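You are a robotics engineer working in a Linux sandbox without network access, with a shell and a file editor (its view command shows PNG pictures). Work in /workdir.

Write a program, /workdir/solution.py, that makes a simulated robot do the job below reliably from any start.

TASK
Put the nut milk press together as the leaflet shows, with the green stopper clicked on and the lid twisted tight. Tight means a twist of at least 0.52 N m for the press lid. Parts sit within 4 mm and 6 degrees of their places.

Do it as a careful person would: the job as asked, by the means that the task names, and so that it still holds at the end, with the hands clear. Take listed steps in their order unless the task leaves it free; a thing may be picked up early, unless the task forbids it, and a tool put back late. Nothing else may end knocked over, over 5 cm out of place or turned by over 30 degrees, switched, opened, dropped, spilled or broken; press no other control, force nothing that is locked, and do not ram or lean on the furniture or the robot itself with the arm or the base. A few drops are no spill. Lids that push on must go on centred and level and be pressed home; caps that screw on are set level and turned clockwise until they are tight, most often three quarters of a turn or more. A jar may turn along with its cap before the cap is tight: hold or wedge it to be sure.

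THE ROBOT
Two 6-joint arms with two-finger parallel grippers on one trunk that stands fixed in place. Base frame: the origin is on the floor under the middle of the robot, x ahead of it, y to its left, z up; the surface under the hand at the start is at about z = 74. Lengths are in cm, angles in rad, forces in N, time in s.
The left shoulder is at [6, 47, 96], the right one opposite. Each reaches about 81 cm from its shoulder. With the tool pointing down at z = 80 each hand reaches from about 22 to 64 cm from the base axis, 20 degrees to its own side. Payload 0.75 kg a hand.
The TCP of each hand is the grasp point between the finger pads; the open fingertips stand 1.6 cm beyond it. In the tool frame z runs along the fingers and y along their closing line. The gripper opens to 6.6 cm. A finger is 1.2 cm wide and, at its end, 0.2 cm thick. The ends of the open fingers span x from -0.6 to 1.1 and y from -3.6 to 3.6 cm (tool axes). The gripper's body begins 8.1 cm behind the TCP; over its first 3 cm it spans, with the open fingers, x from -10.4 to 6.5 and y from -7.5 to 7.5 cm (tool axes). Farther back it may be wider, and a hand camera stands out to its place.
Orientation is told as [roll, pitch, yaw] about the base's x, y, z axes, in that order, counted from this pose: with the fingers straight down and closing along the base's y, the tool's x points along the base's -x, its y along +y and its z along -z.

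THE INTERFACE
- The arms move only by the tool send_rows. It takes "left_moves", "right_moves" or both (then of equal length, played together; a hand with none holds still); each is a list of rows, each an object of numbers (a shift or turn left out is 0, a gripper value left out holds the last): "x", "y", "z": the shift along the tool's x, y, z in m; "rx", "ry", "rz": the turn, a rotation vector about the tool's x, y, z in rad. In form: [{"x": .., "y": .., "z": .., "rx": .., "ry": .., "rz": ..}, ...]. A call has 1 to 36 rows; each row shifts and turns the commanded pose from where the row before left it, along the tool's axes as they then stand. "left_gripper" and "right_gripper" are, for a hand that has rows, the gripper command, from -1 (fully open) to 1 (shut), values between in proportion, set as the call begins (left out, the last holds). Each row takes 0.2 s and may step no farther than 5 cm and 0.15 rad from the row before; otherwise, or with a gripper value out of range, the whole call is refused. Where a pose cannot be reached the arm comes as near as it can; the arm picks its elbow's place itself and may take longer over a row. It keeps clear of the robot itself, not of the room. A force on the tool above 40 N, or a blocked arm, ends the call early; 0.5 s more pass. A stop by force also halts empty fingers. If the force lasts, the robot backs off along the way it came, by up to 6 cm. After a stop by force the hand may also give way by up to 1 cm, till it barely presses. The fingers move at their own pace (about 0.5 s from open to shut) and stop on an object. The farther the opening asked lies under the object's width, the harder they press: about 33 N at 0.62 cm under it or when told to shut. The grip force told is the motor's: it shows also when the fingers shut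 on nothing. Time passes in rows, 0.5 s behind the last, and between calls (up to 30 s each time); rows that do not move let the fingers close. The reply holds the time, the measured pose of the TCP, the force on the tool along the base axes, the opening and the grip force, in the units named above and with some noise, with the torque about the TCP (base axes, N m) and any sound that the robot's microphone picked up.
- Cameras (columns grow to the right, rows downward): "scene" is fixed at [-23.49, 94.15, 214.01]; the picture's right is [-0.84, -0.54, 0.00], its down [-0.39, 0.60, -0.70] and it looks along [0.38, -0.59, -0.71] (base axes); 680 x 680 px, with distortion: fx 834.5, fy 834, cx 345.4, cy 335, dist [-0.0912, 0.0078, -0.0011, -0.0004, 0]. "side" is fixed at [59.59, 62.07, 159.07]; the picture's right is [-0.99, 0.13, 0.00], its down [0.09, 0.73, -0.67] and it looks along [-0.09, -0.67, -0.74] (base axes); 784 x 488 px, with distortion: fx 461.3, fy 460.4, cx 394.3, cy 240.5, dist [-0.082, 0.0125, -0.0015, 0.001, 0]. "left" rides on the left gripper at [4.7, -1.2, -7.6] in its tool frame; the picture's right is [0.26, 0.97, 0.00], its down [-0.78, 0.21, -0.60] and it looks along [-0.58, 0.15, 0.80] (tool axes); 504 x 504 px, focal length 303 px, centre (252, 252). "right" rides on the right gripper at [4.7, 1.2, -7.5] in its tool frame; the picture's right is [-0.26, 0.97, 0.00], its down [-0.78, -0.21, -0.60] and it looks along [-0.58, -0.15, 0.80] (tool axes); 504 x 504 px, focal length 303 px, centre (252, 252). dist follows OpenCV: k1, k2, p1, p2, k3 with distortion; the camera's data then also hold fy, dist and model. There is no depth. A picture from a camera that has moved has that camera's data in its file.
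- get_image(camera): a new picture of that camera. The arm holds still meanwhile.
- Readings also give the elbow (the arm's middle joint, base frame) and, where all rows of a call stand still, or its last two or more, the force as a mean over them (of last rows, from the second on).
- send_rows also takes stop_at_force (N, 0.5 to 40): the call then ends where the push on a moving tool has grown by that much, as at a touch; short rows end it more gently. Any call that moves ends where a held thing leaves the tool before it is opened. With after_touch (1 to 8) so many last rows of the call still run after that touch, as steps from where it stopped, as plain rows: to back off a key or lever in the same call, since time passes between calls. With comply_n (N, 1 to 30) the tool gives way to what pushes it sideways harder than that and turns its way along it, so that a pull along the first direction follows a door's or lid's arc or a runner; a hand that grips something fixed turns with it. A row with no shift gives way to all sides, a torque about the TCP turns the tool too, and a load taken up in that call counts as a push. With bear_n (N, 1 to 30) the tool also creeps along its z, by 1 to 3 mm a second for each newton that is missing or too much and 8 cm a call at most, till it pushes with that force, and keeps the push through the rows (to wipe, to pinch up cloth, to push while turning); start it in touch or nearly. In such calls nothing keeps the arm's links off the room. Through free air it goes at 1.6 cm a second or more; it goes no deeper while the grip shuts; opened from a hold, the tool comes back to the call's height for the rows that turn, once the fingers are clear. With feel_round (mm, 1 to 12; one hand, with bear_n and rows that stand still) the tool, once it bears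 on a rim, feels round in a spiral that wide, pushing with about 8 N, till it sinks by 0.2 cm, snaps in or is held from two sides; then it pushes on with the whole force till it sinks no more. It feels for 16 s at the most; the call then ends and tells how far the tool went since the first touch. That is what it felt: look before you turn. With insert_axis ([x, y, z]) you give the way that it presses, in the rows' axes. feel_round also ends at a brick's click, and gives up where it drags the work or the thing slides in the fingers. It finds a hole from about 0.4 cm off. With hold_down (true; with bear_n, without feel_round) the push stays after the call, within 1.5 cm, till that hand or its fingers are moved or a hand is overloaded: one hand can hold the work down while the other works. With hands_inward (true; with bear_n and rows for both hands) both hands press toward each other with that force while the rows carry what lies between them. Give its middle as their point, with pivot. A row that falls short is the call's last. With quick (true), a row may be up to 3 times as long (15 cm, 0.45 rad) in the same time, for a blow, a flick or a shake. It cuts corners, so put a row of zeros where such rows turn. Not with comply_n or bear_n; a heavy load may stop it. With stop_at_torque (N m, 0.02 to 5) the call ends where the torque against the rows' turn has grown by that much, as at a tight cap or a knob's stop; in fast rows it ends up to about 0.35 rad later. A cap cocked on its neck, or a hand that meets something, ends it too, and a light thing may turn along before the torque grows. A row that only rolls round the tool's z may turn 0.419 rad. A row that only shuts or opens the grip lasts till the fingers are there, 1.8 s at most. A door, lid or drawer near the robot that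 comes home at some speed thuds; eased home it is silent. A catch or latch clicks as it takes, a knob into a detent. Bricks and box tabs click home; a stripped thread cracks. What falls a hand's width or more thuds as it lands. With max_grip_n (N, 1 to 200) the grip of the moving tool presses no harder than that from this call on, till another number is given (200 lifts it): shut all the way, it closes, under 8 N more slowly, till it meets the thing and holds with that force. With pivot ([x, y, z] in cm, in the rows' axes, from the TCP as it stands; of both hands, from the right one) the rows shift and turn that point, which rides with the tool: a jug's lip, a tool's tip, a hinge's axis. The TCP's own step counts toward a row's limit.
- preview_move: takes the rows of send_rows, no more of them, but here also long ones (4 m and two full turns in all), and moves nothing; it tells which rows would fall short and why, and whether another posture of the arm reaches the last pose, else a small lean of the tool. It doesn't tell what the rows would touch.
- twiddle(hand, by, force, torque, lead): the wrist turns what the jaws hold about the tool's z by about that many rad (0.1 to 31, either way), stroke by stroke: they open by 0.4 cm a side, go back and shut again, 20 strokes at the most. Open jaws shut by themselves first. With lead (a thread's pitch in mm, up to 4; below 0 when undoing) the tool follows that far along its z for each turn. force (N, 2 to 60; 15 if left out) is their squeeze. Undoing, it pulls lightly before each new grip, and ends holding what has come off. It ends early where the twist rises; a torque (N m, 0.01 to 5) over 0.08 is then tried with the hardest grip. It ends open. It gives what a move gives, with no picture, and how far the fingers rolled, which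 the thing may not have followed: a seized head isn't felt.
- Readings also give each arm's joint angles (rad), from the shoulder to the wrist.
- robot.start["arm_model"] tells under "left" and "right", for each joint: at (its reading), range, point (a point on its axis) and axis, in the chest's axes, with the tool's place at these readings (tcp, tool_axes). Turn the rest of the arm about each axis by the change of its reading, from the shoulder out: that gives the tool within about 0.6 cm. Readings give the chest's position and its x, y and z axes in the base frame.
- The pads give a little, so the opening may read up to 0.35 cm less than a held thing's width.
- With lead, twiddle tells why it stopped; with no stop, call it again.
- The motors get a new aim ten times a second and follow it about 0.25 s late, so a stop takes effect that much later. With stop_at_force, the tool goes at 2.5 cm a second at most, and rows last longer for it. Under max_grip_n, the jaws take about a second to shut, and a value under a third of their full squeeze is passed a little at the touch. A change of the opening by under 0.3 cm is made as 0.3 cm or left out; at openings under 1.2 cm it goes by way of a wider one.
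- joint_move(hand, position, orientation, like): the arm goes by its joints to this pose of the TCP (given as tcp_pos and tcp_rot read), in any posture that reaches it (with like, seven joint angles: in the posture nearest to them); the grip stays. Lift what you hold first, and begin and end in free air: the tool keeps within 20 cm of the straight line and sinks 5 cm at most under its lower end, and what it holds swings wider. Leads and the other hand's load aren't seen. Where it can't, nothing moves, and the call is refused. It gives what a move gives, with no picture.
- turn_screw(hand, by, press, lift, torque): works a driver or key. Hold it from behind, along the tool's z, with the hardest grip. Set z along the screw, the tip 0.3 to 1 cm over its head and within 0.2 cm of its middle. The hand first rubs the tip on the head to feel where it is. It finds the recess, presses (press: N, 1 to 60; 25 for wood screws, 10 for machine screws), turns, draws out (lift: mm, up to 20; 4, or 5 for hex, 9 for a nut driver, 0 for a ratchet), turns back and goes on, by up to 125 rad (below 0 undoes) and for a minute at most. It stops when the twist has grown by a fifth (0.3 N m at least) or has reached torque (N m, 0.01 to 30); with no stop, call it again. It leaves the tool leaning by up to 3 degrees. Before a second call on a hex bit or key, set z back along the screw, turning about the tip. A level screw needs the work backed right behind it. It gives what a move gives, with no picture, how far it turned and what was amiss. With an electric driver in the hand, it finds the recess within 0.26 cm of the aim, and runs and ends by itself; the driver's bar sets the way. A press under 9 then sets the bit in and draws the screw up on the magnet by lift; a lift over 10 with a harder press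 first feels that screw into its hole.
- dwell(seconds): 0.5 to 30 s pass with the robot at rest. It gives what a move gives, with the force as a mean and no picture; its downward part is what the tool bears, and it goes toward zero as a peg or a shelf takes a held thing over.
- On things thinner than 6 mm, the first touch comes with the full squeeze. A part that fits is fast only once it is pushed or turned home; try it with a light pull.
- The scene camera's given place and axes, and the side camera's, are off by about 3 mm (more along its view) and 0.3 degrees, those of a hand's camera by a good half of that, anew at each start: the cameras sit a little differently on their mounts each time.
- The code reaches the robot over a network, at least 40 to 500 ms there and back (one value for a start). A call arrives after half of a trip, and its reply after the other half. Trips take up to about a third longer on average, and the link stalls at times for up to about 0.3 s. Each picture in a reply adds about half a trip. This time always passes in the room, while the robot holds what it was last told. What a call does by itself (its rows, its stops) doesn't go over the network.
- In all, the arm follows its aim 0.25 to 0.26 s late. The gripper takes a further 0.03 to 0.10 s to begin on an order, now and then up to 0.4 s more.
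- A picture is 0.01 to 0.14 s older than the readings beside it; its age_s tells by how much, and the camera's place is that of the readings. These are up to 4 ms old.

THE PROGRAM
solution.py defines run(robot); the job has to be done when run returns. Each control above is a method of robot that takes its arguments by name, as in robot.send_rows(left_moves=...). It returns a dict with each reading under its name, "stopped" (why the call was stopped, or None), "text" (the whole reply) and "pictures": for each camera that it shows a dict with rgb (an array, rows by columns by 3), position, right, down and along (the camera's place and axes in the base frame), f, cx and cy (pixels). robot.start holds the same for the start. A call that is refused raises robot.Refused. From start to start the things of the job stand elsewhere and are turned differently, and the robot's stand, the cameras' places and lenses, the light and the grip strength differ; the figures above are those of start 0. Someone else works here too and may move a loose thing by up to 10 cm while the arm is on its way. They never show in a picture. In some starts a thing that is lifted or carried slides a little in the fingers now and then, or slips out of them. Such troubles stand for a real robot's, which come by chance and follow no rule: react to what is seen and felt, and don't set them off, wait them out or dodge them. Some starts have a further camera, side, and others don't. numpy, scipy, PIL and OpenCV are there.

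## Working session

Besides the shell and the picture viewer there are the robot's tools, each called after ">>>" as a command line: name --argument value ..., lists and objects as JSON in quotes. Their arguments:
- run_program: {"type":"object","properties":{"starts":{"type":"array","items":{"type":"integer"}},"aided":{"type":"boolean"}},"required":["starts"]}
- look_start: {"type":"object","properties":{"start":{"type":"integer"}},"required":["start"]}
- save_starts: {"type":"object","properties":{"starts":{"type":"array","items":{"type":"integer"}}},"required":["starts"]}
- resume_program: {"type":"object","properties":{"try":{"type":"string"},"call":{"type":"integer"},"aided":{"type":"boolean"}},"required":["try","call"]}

Start 0 reads:
time: 0.0
left_tcp_pos: [35.22, 1.56, 102.52]
left_tcp_rot: [0.016, 0.009, -0.005]
left_force: [1.3, -0.5, -0.4]
left_torque: [0.03, 0.0, -0.04]
left_gripper_width: 6.59
left_gripper_force: 0.1
left_joint angles: [1.0, 0.864, 0.0, 0.311, 0.0, 1.984, 0.993]
left_elbow: [20.41, 24.5, 110.9]
right_tcp_pos: [32.6, -31.24, 113.74]
right_tcp_rot: [-0.005, 0.01, 0.003]
right_force: [-0.1, -0.6, -0.5]
right_torque: [0.0, 0.0, 0.01]
right_gripper_width: 6.59
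right_gripper_force: 0.1
right_joint angles: [0.534, -0.129, 0.0, 1.459, 0.0, 1.826, 0.531]
right_elbow: [7.68, -46.0, 126.5]
chest position: [-0.01, -0.01, 96.0]
chest axes: [[1.0, 0.0, 0.0], [0.0, 1.0, 0.0], [0.0, 0.0, 1.0]]
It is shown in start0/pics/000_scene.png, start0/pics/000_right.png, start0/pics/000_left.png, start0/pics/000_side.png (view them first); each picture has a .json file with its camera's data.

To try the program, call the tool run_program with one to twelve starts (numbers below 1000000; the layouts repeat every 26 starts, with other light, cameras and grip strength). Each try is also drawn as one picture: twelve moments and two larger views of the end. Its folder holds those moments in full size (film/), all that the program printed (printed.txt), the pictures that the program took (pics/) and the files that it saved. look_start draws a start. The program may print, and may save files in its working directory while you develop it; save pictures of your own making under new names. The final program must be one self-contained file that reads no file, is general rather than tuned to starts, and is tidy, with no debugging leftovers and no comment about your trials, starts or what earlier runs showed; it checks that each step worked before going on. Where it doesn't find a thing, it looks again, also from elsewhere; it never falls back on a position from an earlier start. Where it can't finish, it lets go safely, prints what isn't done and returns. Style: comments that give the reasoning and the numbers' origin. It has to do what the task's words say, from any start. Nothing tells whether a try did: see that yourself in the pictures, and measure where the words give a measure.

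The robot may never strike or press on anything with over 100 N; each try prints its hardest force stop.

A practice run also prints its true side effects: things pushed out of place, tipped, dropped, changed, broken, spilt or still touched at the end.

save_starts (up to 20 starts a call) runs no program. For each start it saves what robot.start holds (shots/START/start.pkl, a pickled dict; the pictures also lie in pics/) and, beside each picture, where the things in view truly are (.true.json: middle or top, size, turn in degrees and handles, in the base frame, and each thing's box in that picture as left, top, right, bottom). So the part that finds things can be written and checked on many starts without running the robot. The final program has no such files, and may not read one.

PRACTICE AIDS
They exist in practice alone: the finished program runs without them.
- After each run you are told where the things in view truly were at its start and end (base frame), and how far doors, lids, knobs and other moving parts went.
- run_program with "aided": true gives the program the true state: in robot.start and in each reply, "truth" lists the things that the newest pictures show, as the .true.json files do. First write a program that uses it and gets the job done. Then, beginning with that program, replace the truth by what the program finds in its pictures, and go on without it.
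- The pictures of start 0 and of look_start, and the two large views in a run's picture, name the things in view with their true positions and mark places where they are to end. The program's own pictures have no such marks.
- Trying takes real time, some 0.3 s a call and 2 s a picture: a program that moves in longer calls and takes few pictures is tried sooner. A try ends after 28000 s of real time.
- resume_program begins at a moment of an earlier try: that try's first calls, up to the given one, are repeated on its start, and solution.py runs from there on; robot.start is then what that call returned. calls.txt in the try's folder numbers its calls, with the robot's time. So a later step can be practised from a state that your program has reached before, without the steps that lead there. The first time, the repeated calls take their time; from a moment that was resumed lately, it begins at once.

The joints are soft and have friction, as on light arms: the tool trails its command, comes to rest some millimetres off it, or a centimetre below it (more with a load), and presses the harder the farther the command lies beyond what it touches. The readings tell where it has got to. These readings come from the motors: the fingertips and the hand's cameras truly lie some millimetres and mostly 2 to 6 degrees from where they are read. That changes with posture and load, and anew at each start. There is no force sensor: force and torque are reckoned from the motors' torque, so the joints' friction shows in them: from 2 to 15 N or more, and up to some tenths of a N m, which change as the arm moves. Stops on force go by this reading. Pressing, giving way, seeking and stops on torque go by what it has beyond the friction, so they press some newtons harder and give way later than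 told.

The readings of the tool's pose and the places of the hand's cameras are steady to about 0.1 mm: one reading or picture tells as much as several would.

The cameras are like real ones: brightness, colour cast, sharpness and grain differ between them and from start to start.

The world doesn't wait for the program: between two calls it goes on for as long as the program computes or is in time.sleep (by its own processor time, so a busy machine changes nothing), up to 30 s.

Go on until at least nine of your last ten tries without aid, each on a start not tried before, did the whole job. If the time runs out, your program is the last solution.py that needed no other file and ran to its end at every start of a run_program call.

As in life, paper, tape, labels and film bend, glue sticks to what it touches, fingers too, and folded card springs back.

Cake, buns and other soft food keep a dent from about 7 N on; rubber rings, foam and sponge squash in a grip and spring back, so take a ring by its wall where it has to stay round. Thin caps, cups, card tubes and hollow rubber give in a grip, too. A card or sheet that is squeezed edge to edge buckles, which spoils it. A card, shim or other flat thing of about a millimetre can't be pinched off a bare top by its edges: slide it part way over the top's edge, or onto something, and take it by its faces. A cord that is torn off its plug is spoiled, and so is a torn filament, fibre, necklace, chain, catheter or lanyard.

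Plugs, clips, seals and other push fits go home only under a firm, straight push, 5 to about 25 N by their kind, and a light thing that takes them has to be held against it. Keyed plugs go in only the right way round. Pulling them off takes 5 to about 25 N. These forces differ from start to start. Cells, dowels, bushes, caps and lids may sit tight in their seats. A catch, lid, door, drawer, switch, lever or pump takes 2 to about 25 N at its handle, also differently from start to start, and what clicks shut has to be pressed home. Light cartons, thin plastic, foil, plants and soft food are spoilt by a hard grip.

```bash
cd /workdir; ls -laR . | head -50; cat start0/pics/*.json; nproc; free -g; python3 --version
```

```text
.:
total 16
drwxr-xr-x  4 agent agent 4096 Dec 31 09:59 .
drwxr-xr-x 22 root  root  4096 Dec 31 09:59 ..
drwxr-xr-x  2 agent agent 4096 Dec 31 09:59 pics
drwxr-xr-x  3 agent agent 4096 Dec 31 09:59 start0

./pics:
total 8
drwxr-xr-x 2 agent agent 4096 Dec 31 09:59 .
drwxr-xr-x 4 agent agent 4096 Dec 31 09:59 ..

./start0:
total 12
drwxr-xr-x 3 agent agent 4096 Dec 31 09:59 .
drwxr-xr-x 4 agent agent 4096 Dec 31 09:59 ..
drwxr-xr-x 2 agent agent 4096 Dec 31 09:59 pics

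./start0/pics:
total 1792
drwxr-xr-x 2 agent agent   4096 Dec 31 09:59 .
drwxr-xr-x 3 agent agent   4096 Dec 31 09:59 ..
-rw-r--r-- 1 agent agent    195 Jan  1  1970 000_left.json
-rw-r--r-- 1 agent agent 345837 Jan  1  1970 000_left.png
-rw-r--r-- 1 agent agent    199 Jan  1  1970 000_right.json
-rw-r--r-- 1 agent agent 337510 Jan  1  1970 000_right.png
-rw-r--r-- 1 agent agent    278 Jan  1  1970 000_scene.json
-rw-r--r-- 1 agent agent 638604 Jan  1  1970 000_scene.png
-rw-r--r-- 1 agent agent    272 Jan  1  1970 000_side.json
-rw-r--r-- 1 agent agent 483059 Jan  1  1970 000_side.png
{"position": [30.48, 0.26, 109.93], "right": [-0.2498, 0.9681, 0.0164], "down": [0.7831, 0.1921, 0.5914], "along": [0.5694, 0.1607, -0.8062], "f": 302.9, "cx": 252.0, "cy": 252.0, "age_s": 0.042}{"position": [28.01, -29.97, 121.38], "right": [0.2532, 0.9674, -0.0092], "down": [0.7829, -0.1993, 0.5892], "along": [0.5682, -0.1564, -0.8079], "f": 302.9, "cx": 252.0, "cy": 252.0, "age_s": 0.027}{"position": [-23.49, 94.15, 214.01], "right": [-0.8424, -0.5388, 0.0], "down": [-0.3851, 0.6022, -0.6993], "along": [0.3768, -0.5891, -0.7148], "f": 834.5, "cx": 345.4, "cy": 335.0, "fy": 834.0, "dist": [-0.0912, 0.0078, -0.0011, -0.0004, 0], "model": "radial", "age_s": 0.059}{"position": [59.59, 62.07, 159.07], "right": [-0.992, 0.1264, 0.0], "down": [0.0935, 0.7332, -0.6735], "along": [-0.0852, -0.6681, -0.7392], "f": 461.3, "cx": 394.3, "cy": 240.5, "fy": 460.4, "dist": [-0.082, 0.0125, -0.0015, 0.001, 0], "model": "radial", "age_s": 0.103}2
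               total        used        free      shared  buff/cache   available
Mem:               3           0           3           0           0           3
Swap:              0           0           0
Python 3.13.15
```

View /workdir/start0/pics/000_scene.png

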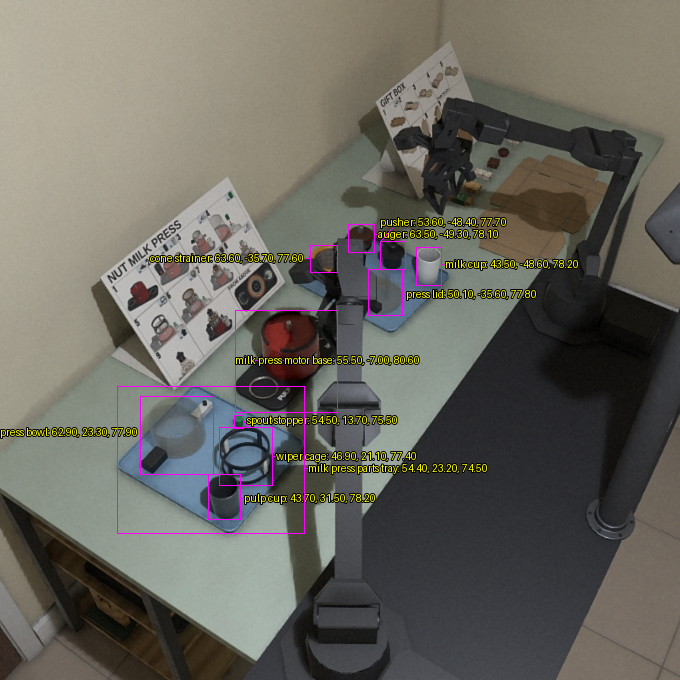

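View /workdir/start0/pics/000_right.png

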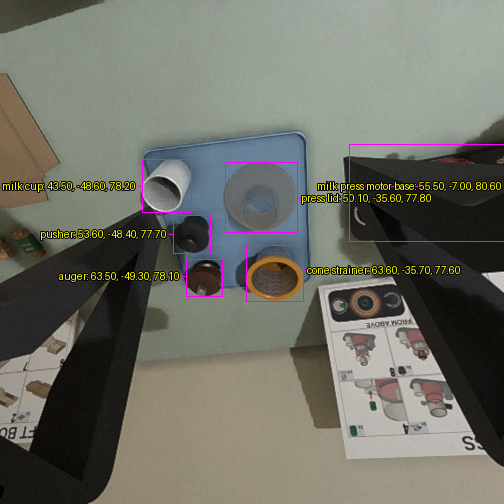

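View /workdir/start0/pics/000_left.png

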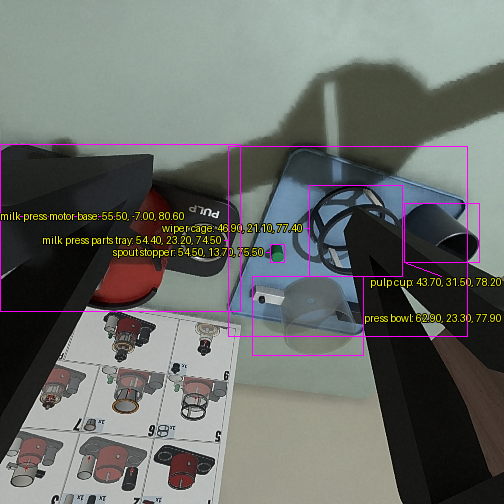

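View /workdir/start0/pics/000_side.png

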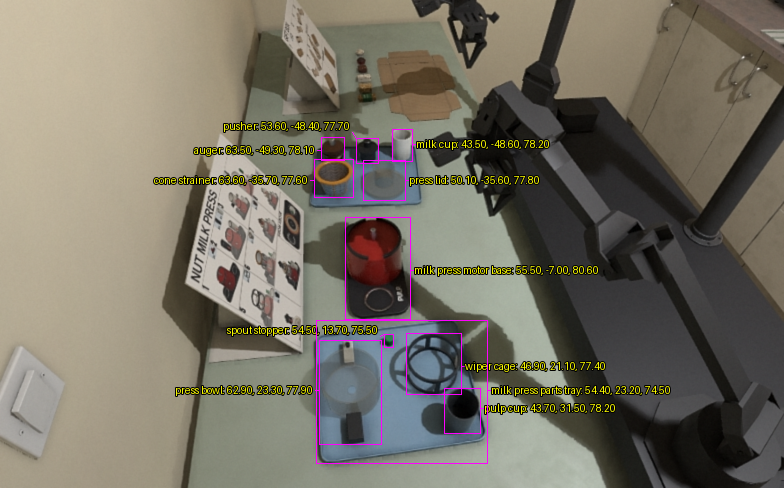

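>>> save_starts --starts '[0,1,2,3,4,5,6,7,8,9,10,11,12,13,14,15]'

```text
shots/0: start.pkl, pics/000_scene.true.json, pics/000_right.true.json, pics/000_left.true.json, pics/000_side.true.json
shots/1: start.pkl, pics/000_scene.true.json, pics/000_right.true.json, pics/000_left.true.json, pics/000_side.true.json
shots/2: start.pkl, pics/000_scene.true.json, pics/000_right.true.json, pics/000_left.true.json, pics/000_side.true.json
shots/3: start.pkl, pics/000_scene.true.json, pics/000_right.true.json, pics/000_left.true.json, pics/000_side.true.json
shots/4: start.pkl, pics/000_scene.true.json, pics/000_right.true.json, pics/000_left.true.json, pics/000_side.true.json
shots/5: start.pkl, pics/000_scene.true.json, pics/000_right.true.json, pics/000_left.true.json, pics/000_side.true.json
shots/6: start.pkl, pics/000_scene.true.json, pics/000_right.true.json, pics/000_left.true.json, pics/000_side.true.json
shots/7: start.pkl, pics/000_scene.true.json, pics/000_right.true.json, pics/000_left.true.json, pics/000_side.true.json
shots/8: start.pkl, pics/000_scene.true.json, pics/000_right.true.json, pics/000_left.true.json, pics/000_side.true.json
shots/9: start.pkl, pics/000_scene.true.json, pics/000_right.true.json, pics/000_left.true.json, pics/000_side.true.json
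shots/10: start.pkl, pics/000_scene.true.json, pics/000_right.true.json, pics/000_left.true.json, pics/000_side.true.json
shots/11: start.pkl, pics/000_scene.true.json, pics/000_right.true.json, pics/000_left.true.json, pics/000_side.true.json
shots/12: start.pkl, pics/000_scene.true.json, pics/000_right.true.json, pics/000_left.true.json, pics/000_side.true.json
shots/13: start.pkl, pics/000_scene.true.json, pics/000_right.true.json, pics/000_left.true.json, pics/000_side.true.json
shots/14: start.pkl, pics/000_scene.true.json, pics/000_right.true.json, pics/000_left.true.json, pics/000_side.true.json
shots/15: start.pkl, pics/000_scene.true.json, pics/000_right.true.json, pics/000_left.true.json, pics/000_side.true.json
```

```bash
cd /workdir; ls -la shots/0 shots/0/pics; cat shots/0/pics/000_scene.true.json; python3 -c "
import pickle
d=pickle.load(open('shots/0/start.pkl','rb'))
for k,v in d.items():
    if k=='pictures':
        for c,p in v.items(): print(c,{a:(b if a!='rgb' else b.shape) for a,b in p.items()})
    else: print(k,repr(v))
"; pip list 2>/dev/null
```

```text
shots/0:
total 3984
drwxr-xr-x  3 agent agent    4096 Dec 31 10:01 .
drwxr-xr-x 18 agent agent    4096 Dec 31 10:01 ..
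drwxr-xr-x  2 agent agent    4096 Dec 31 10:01 pics
-rw-r--r--  1 agent agent 4064288 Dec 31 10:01 start.pkl

shots/0/pics:
total 1848
drwxr-xr-x 2 agent agent   4096 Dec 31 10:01 .
drwxr-xr-x 3 agent agent   4096 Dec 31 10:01 ..
-rw-r--r-- 1 agent agent    195 Jan  1  1970 000_left.json
-rw-r--r-- 1 agent agent 353841 Jan  1  1970 000_left.png
-rw-r--r-- 1 agent agent   1683 Jan  1  1970 000_left.true.json
-rw-r--r-- 1 agent agent    199 Jan  1  1970 000_right.json
-rw-r--r-- 1 agent agent 348540 Jan  1  1970 000_right.png
-rw-r--r-- 1 agent agent   1685 Jan  1  1970 000_right.true.json
-rw-r--r-- 1 agent agent    278 Jan  1  1970 000_scene.json
-rw-r--r-- 1 agent agent 651356 Jan  1  1970 000_scene.png
-rw-r--r-- 1 agent agent   1830 Jan  1  1970 000_scene.true.json
-rw-r--r-- 1 agent agent    272 Jan  1  1970 000_side.json
-rw-r--r-- 1 agent agent 483897 Jan  1  1970 000_side.png
-rw-r--r-- 1 agent agent   1830 Jan  1  1970 000_side.true.json
{"time_s": 0.0, "things": [{"name": "milk cup", "centre": [43.5, -48.6, 78.2], "size": [5.8, 5.7, 7.6], "yaw": -95.0, "tilt": 0, "foot_top_z": [74.4, 82.0], "box": [416, 247, 441, 285]}, {"name": "pulp cup", "centre": [43.7, 31.5, 78.2], "size": [5.8, 5.7, 7.6], "yaw": -89.0, "tilt": 0, "foot_top_z": [74.4, 82.0], "box": [208, 474, 240, 519]}, {"name": "press bowl", "centre": [62.9, 23.3, 77.9], "size": [20.4, 11.0, 7.0], "yaw": -89.0, "tilt": 0, "foot_top_z": [74.4, 81.4], "box": [140, 396, 213, 474]}, {"name": "wiper cage", "centre": [46.9, 21.1, 77.4], "size": [10.1, 10.1, 6.0], "yaw": -89.0, "tilt": 0, "foot_top_z": [74.4, 80.4], "box": [219, 427, 272, 485]}, {"name": "cone strainer", "centre": [63.6, -35.7, 77.6], "size": [10.1, 10.1, 6.4], "yaw": -95.0, "tilt": 0, "foot_top_z": [74.4, 80.8], "box": [310, 245, 337, 272]}, {"name":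 "auger", "centre": [63.5, -49.3, 78.1], "size": [6.8, 6.8, 7.5], "yaw": -95.0, "tilt": 0, "foot_top_z": [74.4, 81.9], "box": [348, 224, 374, 252]}, {"name": "pusher", "centre": [53.6, -48.4, 77.7], "size": [6.1, 6.1, 6.6], "yaw": -95.0, "tilt": 0, "foot_top_z": [74.4, 81.0], "box": [380, 241, 405, 269]}, {"name": "spout stopper", "centre": [54.5, 13.7, 75.5], "size": [1.8, 1.7, 2.2], "yaw": -89.0, "tilt": 0, "foot_top_z": [74.4, 76.6], "box": [234, 415, 243, 428]}, {"name": "press lid", "centre": [50.1, -35.6, 77.8], "size": [11.9, 11.9, 6.8], "yaw": -95.0, "tilt": 0, "foot_top_z": [74.4, 81.2], "box": [368, 269, 402, 315]}, {"name": "milk press motor base", "centre": [55.5, -7.0, 80.6], "size": [28.4, 13.2, 13.2], "yaw": -90.0, "tilt": 0, "foot_top_z": [74.0, 87.2], "box": [235, 310, 337, 412]}, {"name": "milk press parts tray", "centre": [54.4, 23.2, 74.5], "size": [26.0, 30.0, 1.1], "yaw": -89.0, "tilt": 0, "foot_top_z": [74.0, 75.1], "box": [117, 386, 304, 533]}]}stopped None
text 'time: 0.0\nleft_tcp_pos: [35.22, 1.56, 102.52]\nleft_tcp_rot: [0.016, 0.009, -0.005]\nleft_force: [1.3, -0.5, -0.4]\nleft_torque: [0.03, 0.0, -0.04]\nleft_gripper_width: 6.59\nleft_gripper_force: 0.1\nleft_joint angles: [1.0, 0.864, 0.0, 0.311, 0.0, 1.984, 0.993]\nleft_elbow: [20.41, 24.5, 110.9]\nright_tcp_pos: [32.6, -31.24, 113.74]\nright_tcp_rot: [-0.005, 0.01, 0.003]\nright_force: [-0.1, -0.6, -0.5]\nright_torque: [0.0, 0.0, 0.01]\nright_gripper_width: 6.59\nright_gripper_force: 0.1\nright_joint angles: [0.534, -0.129, 0.0, 1.459, 0.0, 1.826, 0.531]\nright_elbow: [7.68, -46.0, 126.5]\nchest position: [-0.01, -0.01, 96.0]\nchest axes: [[1.0, 0.0, 0.0], [0.0, 1.0, 0.0], [0.0, 0.0, 1.0]]'
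time 0.0
left_tcp_pos [35.22, 1.56, 102.52]
left_tcp_rot [0.016, 0.009, -0.005]
left_force [1.3, -0.5, -0.4]
left_torque [0.03, 0.0, -0.04]
left_gripper_width 6.59
left_gripper_force 0.1
left_joint angles [1.0, 0.864, 0.0, 0.311, 0.0, 1.984, 0.993]
left_elbow [20.41, 24.5, 110.9]
right_tcp_pos [32.6, -31.24, 113.74]
right_tcp_rot [-0.005, 0.01, 0.003]
right_force [-0.1, -0.6, -0.5]
right_torque [0.0, 0.0, 0.01]
right_gripper_width 6.59
right_gripper_force 0.1
right_joint angles [0.534, -0.129, 0.0, 1.459, 0.0, 1.826, 0.531]
right_elbow [7.68, -46.0, 126.5]
chest position [-0.01, -0.01, 96.0]
chest axes [[1.0, 0.0, 0.0], [0.0, 1.0, 0.0], [0.0, 0.0, 1.0]]
scene {'position': array([-23.49,  94.15, 214.01]), 'right': array([-0.8424, -0.5388,  0.    ]), 'down': array([-0.3851,  0.6022, -0.6993]), 'along': array([ 0.3768, -0.5891, -0.7148]), 'f': 834.5, 'cx': 345.4, 'cy': 335.0, 'fy': 834.0, 'dist': array([-0.0912,  0.0078, -0.0011, -0.0004,  0.    ]), 'model': 'radial', 'age_s': 0.059, 'rgb': (680, 680, 3)}
right {'position': array([ 28.01, -29.97, 121.38]), 'right': array([ 0.2532,  0.9674, -0.0092]), 'down': array([ 0.7829, -0.1993,  0.5892]), 'along': array([ 0.5682, -0.1564, -0.8079]), 'f': 302.9, 'cx': 252.0, 'cy': 252.0, 'age_s': 0.027, 'rgb': (504, 504, 3)}
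left {'position': array([ 30.48,   0.26, 109.93]), 'right': array([-0.2498,  0.9681,  0.0164]), 'down': array([0.7831, 0.1921, 0.5914]), 'along': array([ 0.5694,  0.1607, -0.8062]), 'f': 302.9, 'cx': 252.0, 'cy': 252.0, 'age_s': 0.042, 'rgb': (504, 504, 3)}
side {'position': array([ 59.59,  62.07, 159.07]), 'right': array([-0.992 ,  0.1264,  0.    ]), 'down': array([ 0.0935,  0.7332, -0.6735]), 'along': array([-0.0852, -0.6681, -0.7392]), 'f': 461.3, 'cx': 394.3, 'cy': 240.5, 'fy': 460.4, 'dist': array([-0.082 ,  0.0125, -0.0015,  0.001 ,  0.    ]), 'model': 'radial', 'age_s': 0.103, 'rgb': (488, 784, 3)}
arm_model {'left': {'at': [0.99955, 0.86481, 0.0, 0.31084, 0.00035, 1.98392, 0.99309], 'range': [[-3.05433, 3.05433], [-1.81514, 1.22173], [0.0, 0.0], [0.03491, 3.10669], [-3.05433, 3.05433], [-1.8326, 2.19911], [-3.05433, 3.05433]], 'point': [[6.0, 47.0, -4.81], [6.0, 47.0, 0.0], [6.0, 47.0, 0.0], [20.43, 24.55, 14.93], [30.41, 9.02, 22.63], [35.4, 1.25, 26.48], [35.3, 1.41, 16.01]], 'axis': [[0.0, 0.0, -1.0], [0.8412, 0.5407, 0.0], [0.0, 0.0, 0.0], [0.8412, 0.5407, 0.0], [-0.499, 0.7764, -0.3849], [0.8413, 0.5406, -0.0002], [0.0099, -0.015, 0.9998]], 'slides': [False, False, False, False, False, False, False], 'tcp': [35.21, 1.55, 6.51], 'tool_axes': [[-0.9999, 0.0057, 0.0092], [0.0058, 0.9999, 0.0149], [-0.0091, 0.015, -0.9998]]}, 'right': {'at': [0.53442, -0.12968, 0.0, 1.4584, 0.00035, 1.82509, 0.53041], 'range': [[-3.05433, 3.05433], [-1.81514, 1.22173], [0.0, 0.0], [0.03491, 3.10669], [-3.05433, 3.05433], [-1.8326, 2.19911], [-3.05433, 3.05433]], 'point': [[6.0, -47.0, -4.8], [6.0, -47.0, 0.0], [6.0, -47.0, 0.0], [7.74, -45.97, 30.52], [24.45, -36.08, 35.31], [32.81, -31.14, 37.71], [32.69, -31.2, 27.24]], 'axis': [[0.0, 0.0, 1.0], [-0.5093, 0.8606, 0.0], [0.0, 0.0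, 0.0], [-0.5093, 0.8606, 0.0], [0.8355, 0.4945, 0.2398], [-0.5094, 0.8605, 0.0003], [-0.0106, -0.0059, -0.9999]], 'slides': [False, False, False, False, False, False, False], 'tcp': [32.6, -31.25, 17.74], 'tool_axes': [[-0.9999, -0.0032, 0.0098], [-0.0033, 1.0, -0.0059], [-0.0098, -0.0059, -0.9999]]}}
```

```bash
cd /workdir; python3 -c "
import numpy, scipy, cv2, PIL
print(numpy.__version__, scipy.__version__, cv2.__version__, PIL.__version__)
import importlib
for m in ['matplotlib','torch','sklearn','mujoco','numba','skimage']:
    try: importlib.import_module(m); print(m,'ok')
    except Exception as e: print(m,'no')
"; which gcc g++ cc; python3 -c "
import json,pickle,glob
for s in range(16):
    d=pickle.load(open(f'shots/{s}/start.pkl','rb'))
    T={}
    for f in glob.glob(f'shots/{s}/pics/*.true.json'):
        for t in json.load(open(f))['things']: T[t['name']]=t
    print('==',s,d['left_tcp_pos'],d['right_tcp_pos'],d['chest position'],list(d['pictures']),d['pictures']['scene']['position'],d['pictures']['scene']['f'],d['arm_model']['left']['point'][1])
    for n,t in T.items(): print('   ',n,t['centre'],t['size'],t['yaw'],t['foot_top_z'])
"
```

```text
2.3.5 1.16.1 4.12.0 12.3.0
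matplotlib no
torch no
sklearn no
mujoco ok
numba no
skimage no
== 0 [35.22, 1.56, 102.52] [32.6, -31.24, 113.74] [-0.01, -0.01, 96.0] ['scene', 'right', 'left', 'side'] [-23.49  94.15 214.01] 834.5 [6.0, 47.0, 0.0]
    milk cup [43.5, -48.6, 78.2] [5.8, 5.7, 7.6] -95.0 [74.4, 82.0]
    pulp cup [43.7, 31.5, 78.2] [5.8, 5.7, 7.6] -89.0 [74.4, 82.0]
    press bowl [62.9, 23.3, 77.9] [20.4, 11.0, 7.0] -89.0 [74.4, 81.4]
    wiper cage [46.9, 21.1, 77.4] [10.1, 10.1, 6.0] -89.0 [74.4, 80.4]
    cone strainer [63.6, -35.7, 77.6] [10.1, 10.1, 6.4] -95.0 [74.4, 80.8]
    auger [63.5, -49.3, 78.1] [6.8, 6.8, 7.5] -95.0 [74.4, 81.9]
    pusher [53.6, -48.4, 77.7] [6.1, 6.1, 6.6] -95.0 [74.4, 81.0]
    spout stopper [54.5, 13.7, 75.5] [1.8, 1.7, 2.2] -89.0 [74.4, 76.6]
    press lid [50.1, -35.6, 77.8] [11.9, 11.9, 6.8] -95.0 [74.4, 81.2]
    milk press motor base [55.5, -7.0, 80.6] [28.4, 13.2, 13.2] -90.0 [74.0, 87.2]
    milk press parts tray [54.4, 23.2, 74.5] [26.0, 30.0, 1.1] -89.0 [74.0, 75.1]
== 1 [34.35, 7.99, 102.57] [30.71, -17.46, 110.1] [0.0, 0.02, 96.0] ['scene', 'right', 'left', 'side'] [ 10.79 109.4  175.89] 834.5 [6.0, 47.0, 0.0]
    milk cup [43.0, -28.3, 78.2] [5.8, 5.7, 7.6] -93.0 [74.4, 82.0]
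    pulp cup [44.9, 52.0, 78.2] [5.8, 5.7, 7.6] -90.0 [74.4, 82.0]
    press bowl [63.9, 43.6, 77.9] [20.4, 11.0, 7.0] -90.0 [74.4, 81.4]
    wiper cage [47.9, 41.5, 77.4] [10.1, 10.1, 6.0] -90.0 [74.4, 80.4]
    cone strainer [62.8, -14.9, 77.6] [10.1, 10.1, 6.4] -93.0 [74.4, 80.8]
    auger [63.1, -28.4, 78.1] [6.8, 6.8, 7.5] -93.0 [74.4, 81.9]
    pusher [53.1, -27.9, 77.7] [6.1, 6.1, 6.6] -93.0 [74.4, 81.0]
    spout stopper [55.4, 34.1, 75.5] [1.8, 1.7, 2.2] -90.0 [74.4, 76.6]
    press lid [49.3, -15.2, 77.8] [11.9, 11.9, 6.8] -93.0 [74.4, 81.2]
    milk press motor base [55.5, 13.0, 80.6] [28.4, 13.2, 13.2] -90.0 [74.0, 87.2]
    milk press fittings tray [54.0, -20.4, 74.5] [26.0, 30.0, 1.1] -93.0 [74.0, 75.1]
== 2 [35.11, 2.29, 102.5] [36.65, -32.99, 109.59] [0.0, 0.0, 95.99] ['scene', 'right', 'left', 'side'] [-54.57  96.28 191.03] 834.5 [6.0, 47.0, 0.0]
    milk cup [44.0, -41.4, 78.2] [5.8, 5.7, 7.6] -89.0 [74.4, 82.0]
    pulp cup [44.8, 37.9, 78.2] [5.8, 5.7, 7.6] -93.0 [74.4, 82.0]
    press bowl [63.3, 28.3, 77.9] [20.4, 11.0, 7.0] -93.0 [74.4, 81.4]
    wiper cage [47.2, 27.3, 77.4] [10.1, 10.1, 6.0] -93.0 [74.4, 80.4]
    cone strainer [62.8, -26.6, 77.6] [10.1, 10.1, 6.4] -89.0 [74.4, 80.8]
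    auger [64.0, -40.0, 78.1] [6.8, 6.8, 7.5] -89.0 [74.4, 81.9]
    pusher [54.0, -40.2, 77.7] [6.1, 6.1, 6.6] -89.0 [74.4, 81.0]
    spout stopper [54.2, 19.3, 75.5] [1.8, 1.7, 2.2] -93.0 [74.4, 76.6]
    press lid [49.3, -27.8, 77.8] [11.9, 11.9, 6.8] -89.0 [74.4, 81.2]
    milk press motor base [55.5, -2.0, 80.6] [28.4, 13.2, 13.2] -90.0 [74.0, 87.2]
    milk press fittings tray [54.4, -32.7, 74.5] [26.0, 30.0, 1.1] -89.0 [74.0, 75.1]
    milk press parts tray [54.8, 28.8, 74.5] [26.0, 30.0, 1.1] -93.0 [74.0, 75.1]
== 3 [27.33, 9.39, 105.94] [30.62, -17.68, 110.51] [-0.0, 0.01, 96.0] ['scene', 'right', 'left', 'side'] [ 19.77 -46.79 168.54] 573.3 [6.0, 47.0, 0.0]
    milk cup [44.1, -33.1, 78.2] [5.8, 5.7, 7.6] -85.0 [74.4, 82.0]
    pulp cup [42.7, 46.3, 78.2] [5.8, 5.7, 7.6] -85.0 [74.4, 82.0]
    press bowl [62.4, 39.6, 77.9] [20.4, 11.0, 7.0] -85.0 [74.4, 81.4]
    wiper cage [46.6, 36.1, 77.4] [10.1, 10.1, 6.0] -85.0 [74.4, 80.4]
    cone strainer [61.8, -17.0, 77.6] [10.1, 10.1, 6.4] -85.0 [74.4, 80.8]
    auger [63.9, -30.4, 78.1] [6.8, 6.8, 7.5] -85.0 [74.4, 81.9]
    pusher [54.0, -31.2, 77.7] [6.1, 6.1, 6.6] -85.0 [74.4, 81.0]
    spout stopper [54.8, 29.3, 75.5] [1.8, 1.7, 2.2] -85.0 [74.4, 76.6]
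    press lid [48.4, -19.2, 77.8] [11.9, 11.9, 6.8] -85.0 [74.4, 81.2]
    milk press motor base [55.5, 8.0, 80.6] [28.4, 13.2, 13.2] -90.0 [74.0, 87.2]
    milk press fittings tray [53.8, -23.7, 74.5] [26.0, 30.0, 1.1] -85.0 [74.0, 75.1]
== 4 [34.86, 5.08, 102.58] [29.02, -20.22, 113.14] [0.01, -0.0, 96.0] ['scene', 'right', 'left', 'side'] [ 24.44 -68.44 156.58] 670.3 [6.0, 47.0, 0.0]
    milk cup [42.2, -36.8, 78.2] [5.8, 5.7, 7.6] -94.0 [74.4, 82.0]
    pulp cup [44.4, 40.5, 78.2] [5.8, 5.7, 7.6] -88.0 [74.4, 82.0]
    press bowl [63.7, 32.7, 77.9] [20.4, 11.0, 7.0] -88.0 [74.4, 81.4]
    wiper cage [47.8, 30.1, 77.4] [10.1, 10.1, 6.0] -88.0 [74.4, 80.4]
    cone strainer [62.2, -23.7, 77.6] [10.1, 10.1, 6.4] -94.0 [74.4, 80.8]
    auger [62.2, -37.2, 78.1] [6.8, 6.8, 7.5] -94.0 [74.4, 81.9]
    pusher [52.2, -36.5, 77.7] [6.1, 6.1, 6.6] -94.0 [74.4, 81.0]
    spout stopper [55.6, 22.9, 75.5] [1.8, 1.7, 2.2] -88.0 [74.4, 76.6]
    press lid [48.6, -23.7, 77.8] [11.9, 11.9, 6.8] -94.0 [74.4, 81.2]
    milk press motor base [55.5, 3.0, 80.6] [28.4, 13.2, 13.2] -90.0 [74.0, 87.2]
    milk press parts tray [55.2, 32.4, 74.5] [26.0, 30.0, 1.1] -88.0 [74.0, 75.1]
== 5 [34.16, 8.71, 102.58] [31.21, -16.43, 106.8] [-0.01, -0.0, 95.99] ['scene', 'right', 'left', 'side'] [ 15.09  77.12 151.83] 641.6 [6.0, 47.0, 0.0]
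    milk cup [43.5, -33.0, 78.2] [5.8, 5.7, 7.6] -88.0 [74.4, 82.0]
    pulp cup [42.3, 46.2, 78.2] [5.8, 5.7, 7.6] -86.0 [74.4, 82.0]
    press bowl [61.9, 39.2, 77.9] [20.4, 11.0, 7.0] -86.0 [74.4, 81.4]
    wiper cage [46.1, 36.0, 77.4] [10.1, 10.1, 6.0] -86.0 [74.4, 80.4]
    cone strainer [62.0, -17.9, 77.6] [10.1, 10.1, 6.4] -88.0 [74.4, 80.8]
    auger [63.4, -31.4, 78.1] [6.8, 6.8, 7.5] -88.0 [74.4, 81.9]
    pusher [53.4, -31.7, 77.7] [6.1, 6.1, 6.6] -88.0 [74.4, 81.0]
    spout stopper [54.2, 29.1, 75.5] [1.8, 1.7, 2.2] -86.0 [74.4, 76.6]
    press lid [48.5, -19.4, 77.8] [11.9, 11.9, 6.8] -88.0 [74.4, 81.2]
    milk press motor base [55.5, 8.0, 80.6] [28.4, 13.2, 13.2] -90.0 [74.0, 87.2]
    milk press fittings tray [53.7, -24.2, 74.5] [26.0, 30.0, 1.1] -88.0 [74.0, 75.1]
== 6 [35.26, 1.45, 102.8] [39.79, -42.22, 106.03] [-0.0, -0.0, 96.0] ['scene', 'right', 'left', 'side'] [ 25.04  40.85 172.56] 588.0 [6.0, 47.0, 0.0]
    milk cup [44.1, -49.0, 78.2] [5.8, 5.7, 7.6] -85.0 [74.4, 82.0]
    pulp cup [43.8, 30.9, 78.2] [5.8, 5.7, 7.6] -89.0 [74.4, 82.0]
    press bowl [63.0, 22.8, 77.9] [20.4, 11.0, 7.0] -89.0 [74.4, 81.4]
    wiper cage [47.1, 20.5, 77.4] [10.1, 10.1, 6.0] -89.0 [74.4, 80.4]
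    cone strainer [61.8, -32.9, 77.6] [10.1, 10.1, 6.4] -85.0 [74.4, 80.8]
    auger [64.0, -46.3, 78.1] [6.8, 6.8, 7.5] -85.0 [74.4, 81.9]
    pusher [54.0, -47.2, 77.7] [6.1, 6.1, 6.6] -85.0 [74.4, 81.0]
    spout stopper [54.7, 13.1, 75.5] [1.8, 1.7, 2.2] -89.0 [74.4, 76.6]
    press lid [48.4, -35.1, 77.8] [11.9, 11.9, 6.8] -85.0 [74.4, 81.2]
    milk press motor base [55.5, -7.0, 80.6] [28.4, 13.2, 13.2] -90.0 [74.0, 87.2]
    milk press fittings tray [53.8, -39.6, 74.5] [26.0, 30.0, 1.1] -85.0 [74.0, 75.1]
    milk press parts tray [54.5, 22.6, 74.5] [26.0, 30.0, 1.1] -89.0 [74.0, 75.1]which: no gcc in (/usr/local/sbin:/usr/local/bin:/usr/sbin:/usr/bin:/sbin:/bin)
which: no g++ in (/usr/local/sbin:/usr/local/bin:/usr/sbin:/usr/bin:/sbin:/bin)
which: no cc in (/usr/local/sbin:/usr/local/bin:/usr/sbin:/usr/bin:/sbin:/bin)
Traceback (most recent call last):
  File "<string>", line 9, in <module>
    for n,t in T.items(): print('   ',n,t['centre'],t['size'],t['yaw'],t['foot_top_z'])
                                                    ~^^^^^^^^
KeyError: 'size'
```

```bash
cd /workdir; mkdir -p tools; cat > tools/common.py <<'E'
import json,pickle,glob,numpy as np,cv2
def load(s):
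    d=pickle.load(open(f'/workdir/shots/{s}/start.pkl','rb'))
    T={}
    for f in glob.glob(f'/workdir/shots/{s}/pics/*.true.json'):
        for t in json.load(open(f))['things']: T[t['name']]=t
    return d,T
E
python3 -c "
import sys; sys.path.insert(0,'tools')
from common import *
for s in range(7,16):
    d,T=load(s)
    print('==',s,d['left_tcp_pos'],d['right_tcp_pos'],list(d['pictures'])[3:],d['pictures']['scene']['position'],d['pictures']['scene']['f'])
    for n,t in T.items():
        if 'size' not in t: print(t)
        elif 'base' in n or 'bowl' in n or 'lid' in n or n.split()[-1] not in ('cup','cage','strainer','auger','pusher','stopper','tray'): print('   ',n,t['centre'],t['size'],t['yaw'],t['foot_top_z'])
ims=[]
for s in range(16):
    d,T=load(s); im=d['pictures']['scene']['rgb']; print(im.shape,end=' '); ims.append(cv2.resize(im,(400,int(400*im.shape[0]/im.shape[1])),interpolation=cv2.INTER_AREA))
W=np.zeros((1600,1600,3),np.uint8)
for i,im in enumerate(ims): W[i//4*400:i//4*400+im.shape[0],i%4*400:i%4*400+400]=im[:400]
cv2.imwrite('/tmp/a.jpg',W[...,::-1])
"
```

```text
== 7 [28.81, 0.47, 102.53] [41.33, -41.78, 109.01] ['side'] [ 77.8  103.16 163.01] 834.5
    press bowl [62.4, 27.6, 77.9] [20.4, 11.0, 7.0] -92.0 [74.4, 81.4]
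    press lid [49.1, -27.7, 77.8] [11.9, 11.9, 6.8] -89.0 [74.4, 81.2]
    milk press motor base [55.5, -2.0, 80.6] [28.4, 13.2, 13.2] -90.0 [74.0, 87.2]
{'name': 'brown gift box lid flap', 'centre': [31.5, -63.9, 74.1], 'handles': [[31.5, -62.7, 74.1]], 'moves': 'turns', 'axis': [1.0, 0.0, 0.0], 'pivot': [31.5, -65.9, 74.1], 'now': 0.0, 'shut_open': [90.0, 0.0]}
== 8 [28.82, 0.02, 104.62] [30.46, -28.67, 112.82] ['side'] [ 62.22  63.18 156.46] 622.4
    press bowl [62.2, 23.7, 77.9] [20.4, 11.0, 7.0] -87.0 [74.4, 81.4]
    press lid [49.3, -32.1, 77.8] [11.9, 11.9, 6.8] -92.0 [74.4, 81.2]
    milk press motor base [55.5, -7.0, 80.6] [28.4, 13.2, 13.2] -90.0 [74.0, 87.2]
== 9 [28.78, -0.68, 102.55] [31.14, -32.02, 107.9] ['side'] [ 19.25 -80.03 143.62] 664.6
    press bowl [60.7, 29.5, 77.9] [20.4, 11.0, 7.0] -84.0 [74.4, 81.4]
    press lid [46.9, -30.4, 77.8] [11.9, 11.9, 6.8] -79.0 [74.4, 81.2]
    milk press motor base [55.5, -2.0, 80.6] [28.4, 13.2, 13.2] -90.0 [74.0, 87.2]
== 10 [35.05, 3.59, 102.53] [34.57, -23.47, 107.09] ['side'] [ 16.33  75.21 148.85] 642.7
    press bowl [63.6, 32.2, 77.9] [20.4, 11.0, 7.0] -91.0 [74.4, 81.4]
    press lid [48.1, -24.7, 77.8] [11.9, 11.9, 6.8] -95.0 [74.4, 81.2]
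    milk press motor base [55.5, 3.0, 80.6] [28.4, 13.2, 13.2] -90.0 [74.0, 87.2]
== 11 [27.87, 7.35, 106.88] [33.63, -24.76, 109.79] ['side'] [ 27.53  85.38 147.94] 660.2
    press bowl [62.3, 37.9, 77.9] [20.4, 11.0, 7.0] -92.0 [74.4, 81.4]
    press lid [48.9, -16.9, 77.8] [11.9, 11.9, 6.8] -94.0 [74.4, 81.2]
    milk press motor base [55.5, 8.0, 80.6] [28.4, 13.2, 13.2] -90.0 [74.0, 87.2]
== 12 [34.93, 4.41, 102.51] [30.93, -28.18, 110.34] ['side'] [ 66.72  77.07 148.06] 623.6
    press bowl [62.7, 33.3, 77.9] [20.4, 11.0, 7.0] -90.0 [74.4, 81.4]
    press lid [46.2, -24.9, 77.8] [11.9, 11.9, 6.8] -80.0 [74.4, 81.2]
    milk press motor base [55.5, 3.0, 80.6] [28.4, 13.2, 13.2] -90.0 [74.0, 87.2]
== 13 [28.77, 1.17, 104.75] [34.21, -36.51, 107.36] ['side'] [ 63.87  74.53 147.83] 640.2
    press bowl [64.0, 28.5, 77.9] [20.4, 11.0, 7.0] -90.0 [74.4, 81.4]
    press lid [48.3, -31.3, 77.8] [11.9, 11.9, 6.8] -93.0 [74.4, 81.2]
    milk press motor base [55.5, -2.0, 80.6] [28.4, 13.2, 13.2] -90.0 [74.0, 87.2]
{'name': 'brown gift box lid flap', 'centre': [31.5, -63.9, 74.1], 'handles': [[31.5, -62.7, 74.1]], 'moves': 'turns', 'axis': [1.0, 0.0, 0.0], 'pivot': [31.5, -65.9, 74.1], 'now': 0.0, 'shut_open': [90.0, 0.0]}
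== 14 [28.45, 4.94, 105.58] [33.7, -32.16, 112.23] ['side'] [ 19.19  68.76 156.85] 622.9
    press bowl [62.6, 32.5, 77.9] [20.4, 11.0, 7.0] -94.0 [74.4, 81.4]
    press lid [48.1, -27.1, 77.8] [11.9, 11.9, 6.8] -84.0 [74.4, 81.2]
    milk press motor base [55.5, 3.0, 80.6] [28.4, 13.2, 13.2] -90.0 [74.0, 87.2]
== 15 [28.52, 4.35, 105.5] [33.46, -25.06, 110.41] ['side'] [ 39.77  74.08 154.46] 613.3
    press bowl [62.9, 33.4, 77.9] [20.4, 11.0, 7.0] -87.0 [74.4, 81.4]
    press lid [45.5, -26.4, 77.8] [11.9, 11.9, 6.8] -85.0 [74.4, 81.2]
    milk press motor base [55.5, 3.0, 80.6] [28.4, 13.2, 13.2] -90.0 [74.0, 87.2]
(680, 680, 3) (680, 680, 3) (680, 680, 3) (680, 680, 3) (680, 680, 3) (680, 680, 3) (680, 680, 3) (680, 680, 3) (680, 680, 3) (680, 680, 3) (680, 680, 3) (680, 680, 3) (680, 680, 3) (680, 680, 3) (680, 680, 3) (680, 680, 3) 
```

View /tmp/a.jpg

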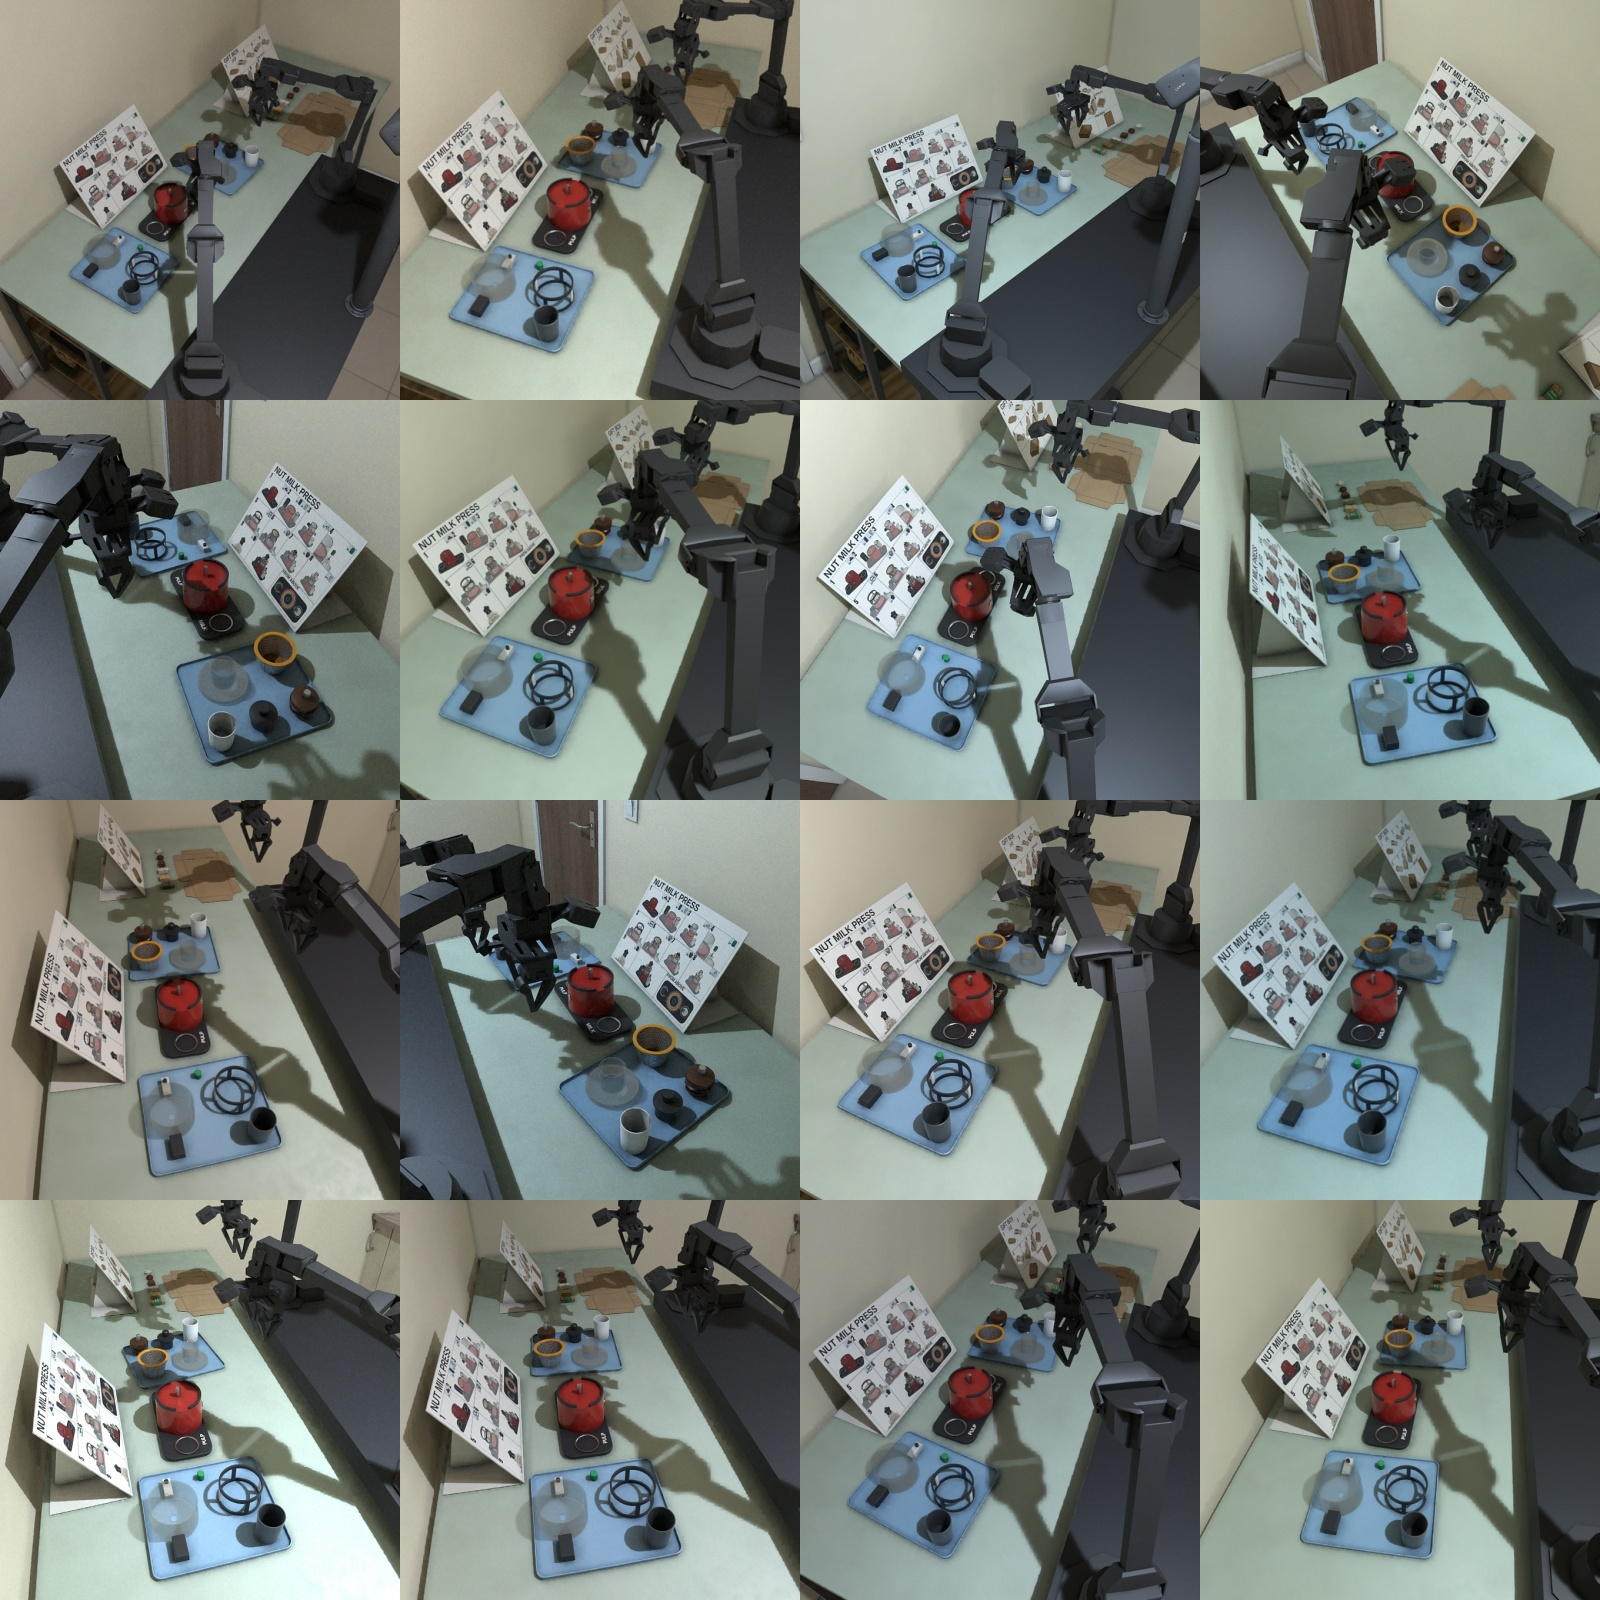

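```bash
cd /workdir; cat > tools/explib.py <<'E'
import numpy as np, pickle, os
from scipy.spatial.transform import Rotation as Rot
R0=np.diag([-1.,1,-1])
def rpy(r): return Rot.from_euler('xyz',r).as_matrix()@R0
def ori(yaw=0,pitch=0,roll=0): return rpy(np.radians([roll,pitch,yaw]))
class X:
    def __init__(s,robot):
        s.r=robot; s.last=robot.start; s.log=[]; s.n=0
        s.cmd={h:[np.array(s.last[h+'_tcp_pos'],float),rpy(s.last[h+'_tcp_rot'])] for h in('left','right')}
        s.log.append(('start',None,robot.start))
    def rows(s,h,p,R,step=3,n=None,ang=0.12):
        p0,Ra=s.cmd[h]; p=np.array(p,float)
        rv=Rot.from_matrix(Ra.T@R).as_rotvec()
        n=n or int(max(1,np.ceil(np.linalg.norm(p-p0)/step),np.ceil(np.linalg.norm(rv)/ang)))
        out=[];Rc=Ra
        for i in range(n):
            d=Rc.T@(p-p0)/n/100
            out.append(dict(x=d[0],y=d[1],z=d[2],rx=rv[0]/n,ry=rv[1]/n,rz=rv[2]/n)); Rc=Rc@Rot.from_rotvec(rv/n).as_matrix()
        s.cmd[h]=[p,R]
        return [{k:float(v) for k,v in r.items()} for r in out]
    def show(s,h,tag=''):
        r=s.last
        e=np.degrees(Rot.from_matrix(rpy(r[h+'_tcp_rot'])@s.cmd[h][1].T).as_rotvec())
        print(tag,h,'t',r['time'],'cmd',s.cmd[h][0].round(2),'err',(np.array(r[h+'_tcp_pos'])-s.cmd[h][0]).round(2),e.round(1),'F',r[h+'_force'],r[h+'_torque'],'w',r[h+'_gripper_width'],r['stopped'],list(r.get('pictures',{})))
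    def go(s,h,p,R=None,grip=None,step=3,hold=0,**kw):
        if R is None:R=s.cmd[h][1]
        rows=s.rows(h,p,R,step)+[{}]*hold
        while rows:
            a={h+'_moves':rows[:36]}; rows=rows[36:]
            if grip is not None:a[h+'_gripper']=grip
            s.last=s.r.send_rows(**a,**kw)
        s.log.append(('go',(h,p,R),s.last)); s.show(h)
        return s.last
    def pic(s,c):
        r=s.r.get_image(camera=c); s.log.append(('pic',c,r)); return r
    def save(s): pickle.dump(s.log,open('log.pkl','wb'))
E
cat tools/explib.py > solution.py; cat >> solution.py <<'E'
def run(robot):
    x=X(robot)
    print([m for m in dir(robot) if not m.startswith('_')])
    by=13
    r=x.go('left',x.cmd['left'][0],hold=2); print(r['text'])
    r=x.go('left',x.cmd['left'][0],hold=2)
    x.go('left',[52,by,106],ori(-10,-15)); r=x.pic('left'); print(r['text'],list(r))
    for yy in (by+10,by,by-10):
        x.go('left',[66,yy,103],ori(-10,-22)); x.pic('left')
    for yy in (by-10,by,by+10):
        x.go('left',[61,yy,94],ori(-10,-18)); x.pic('left')
    x.go('left',[45,42,100],ori(0,0)); x.pic('left')
    x.go('right',[45,-22,100],ori(0,0)); x.pic('right')
    x.save()
E
```

```text
(no output)
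```

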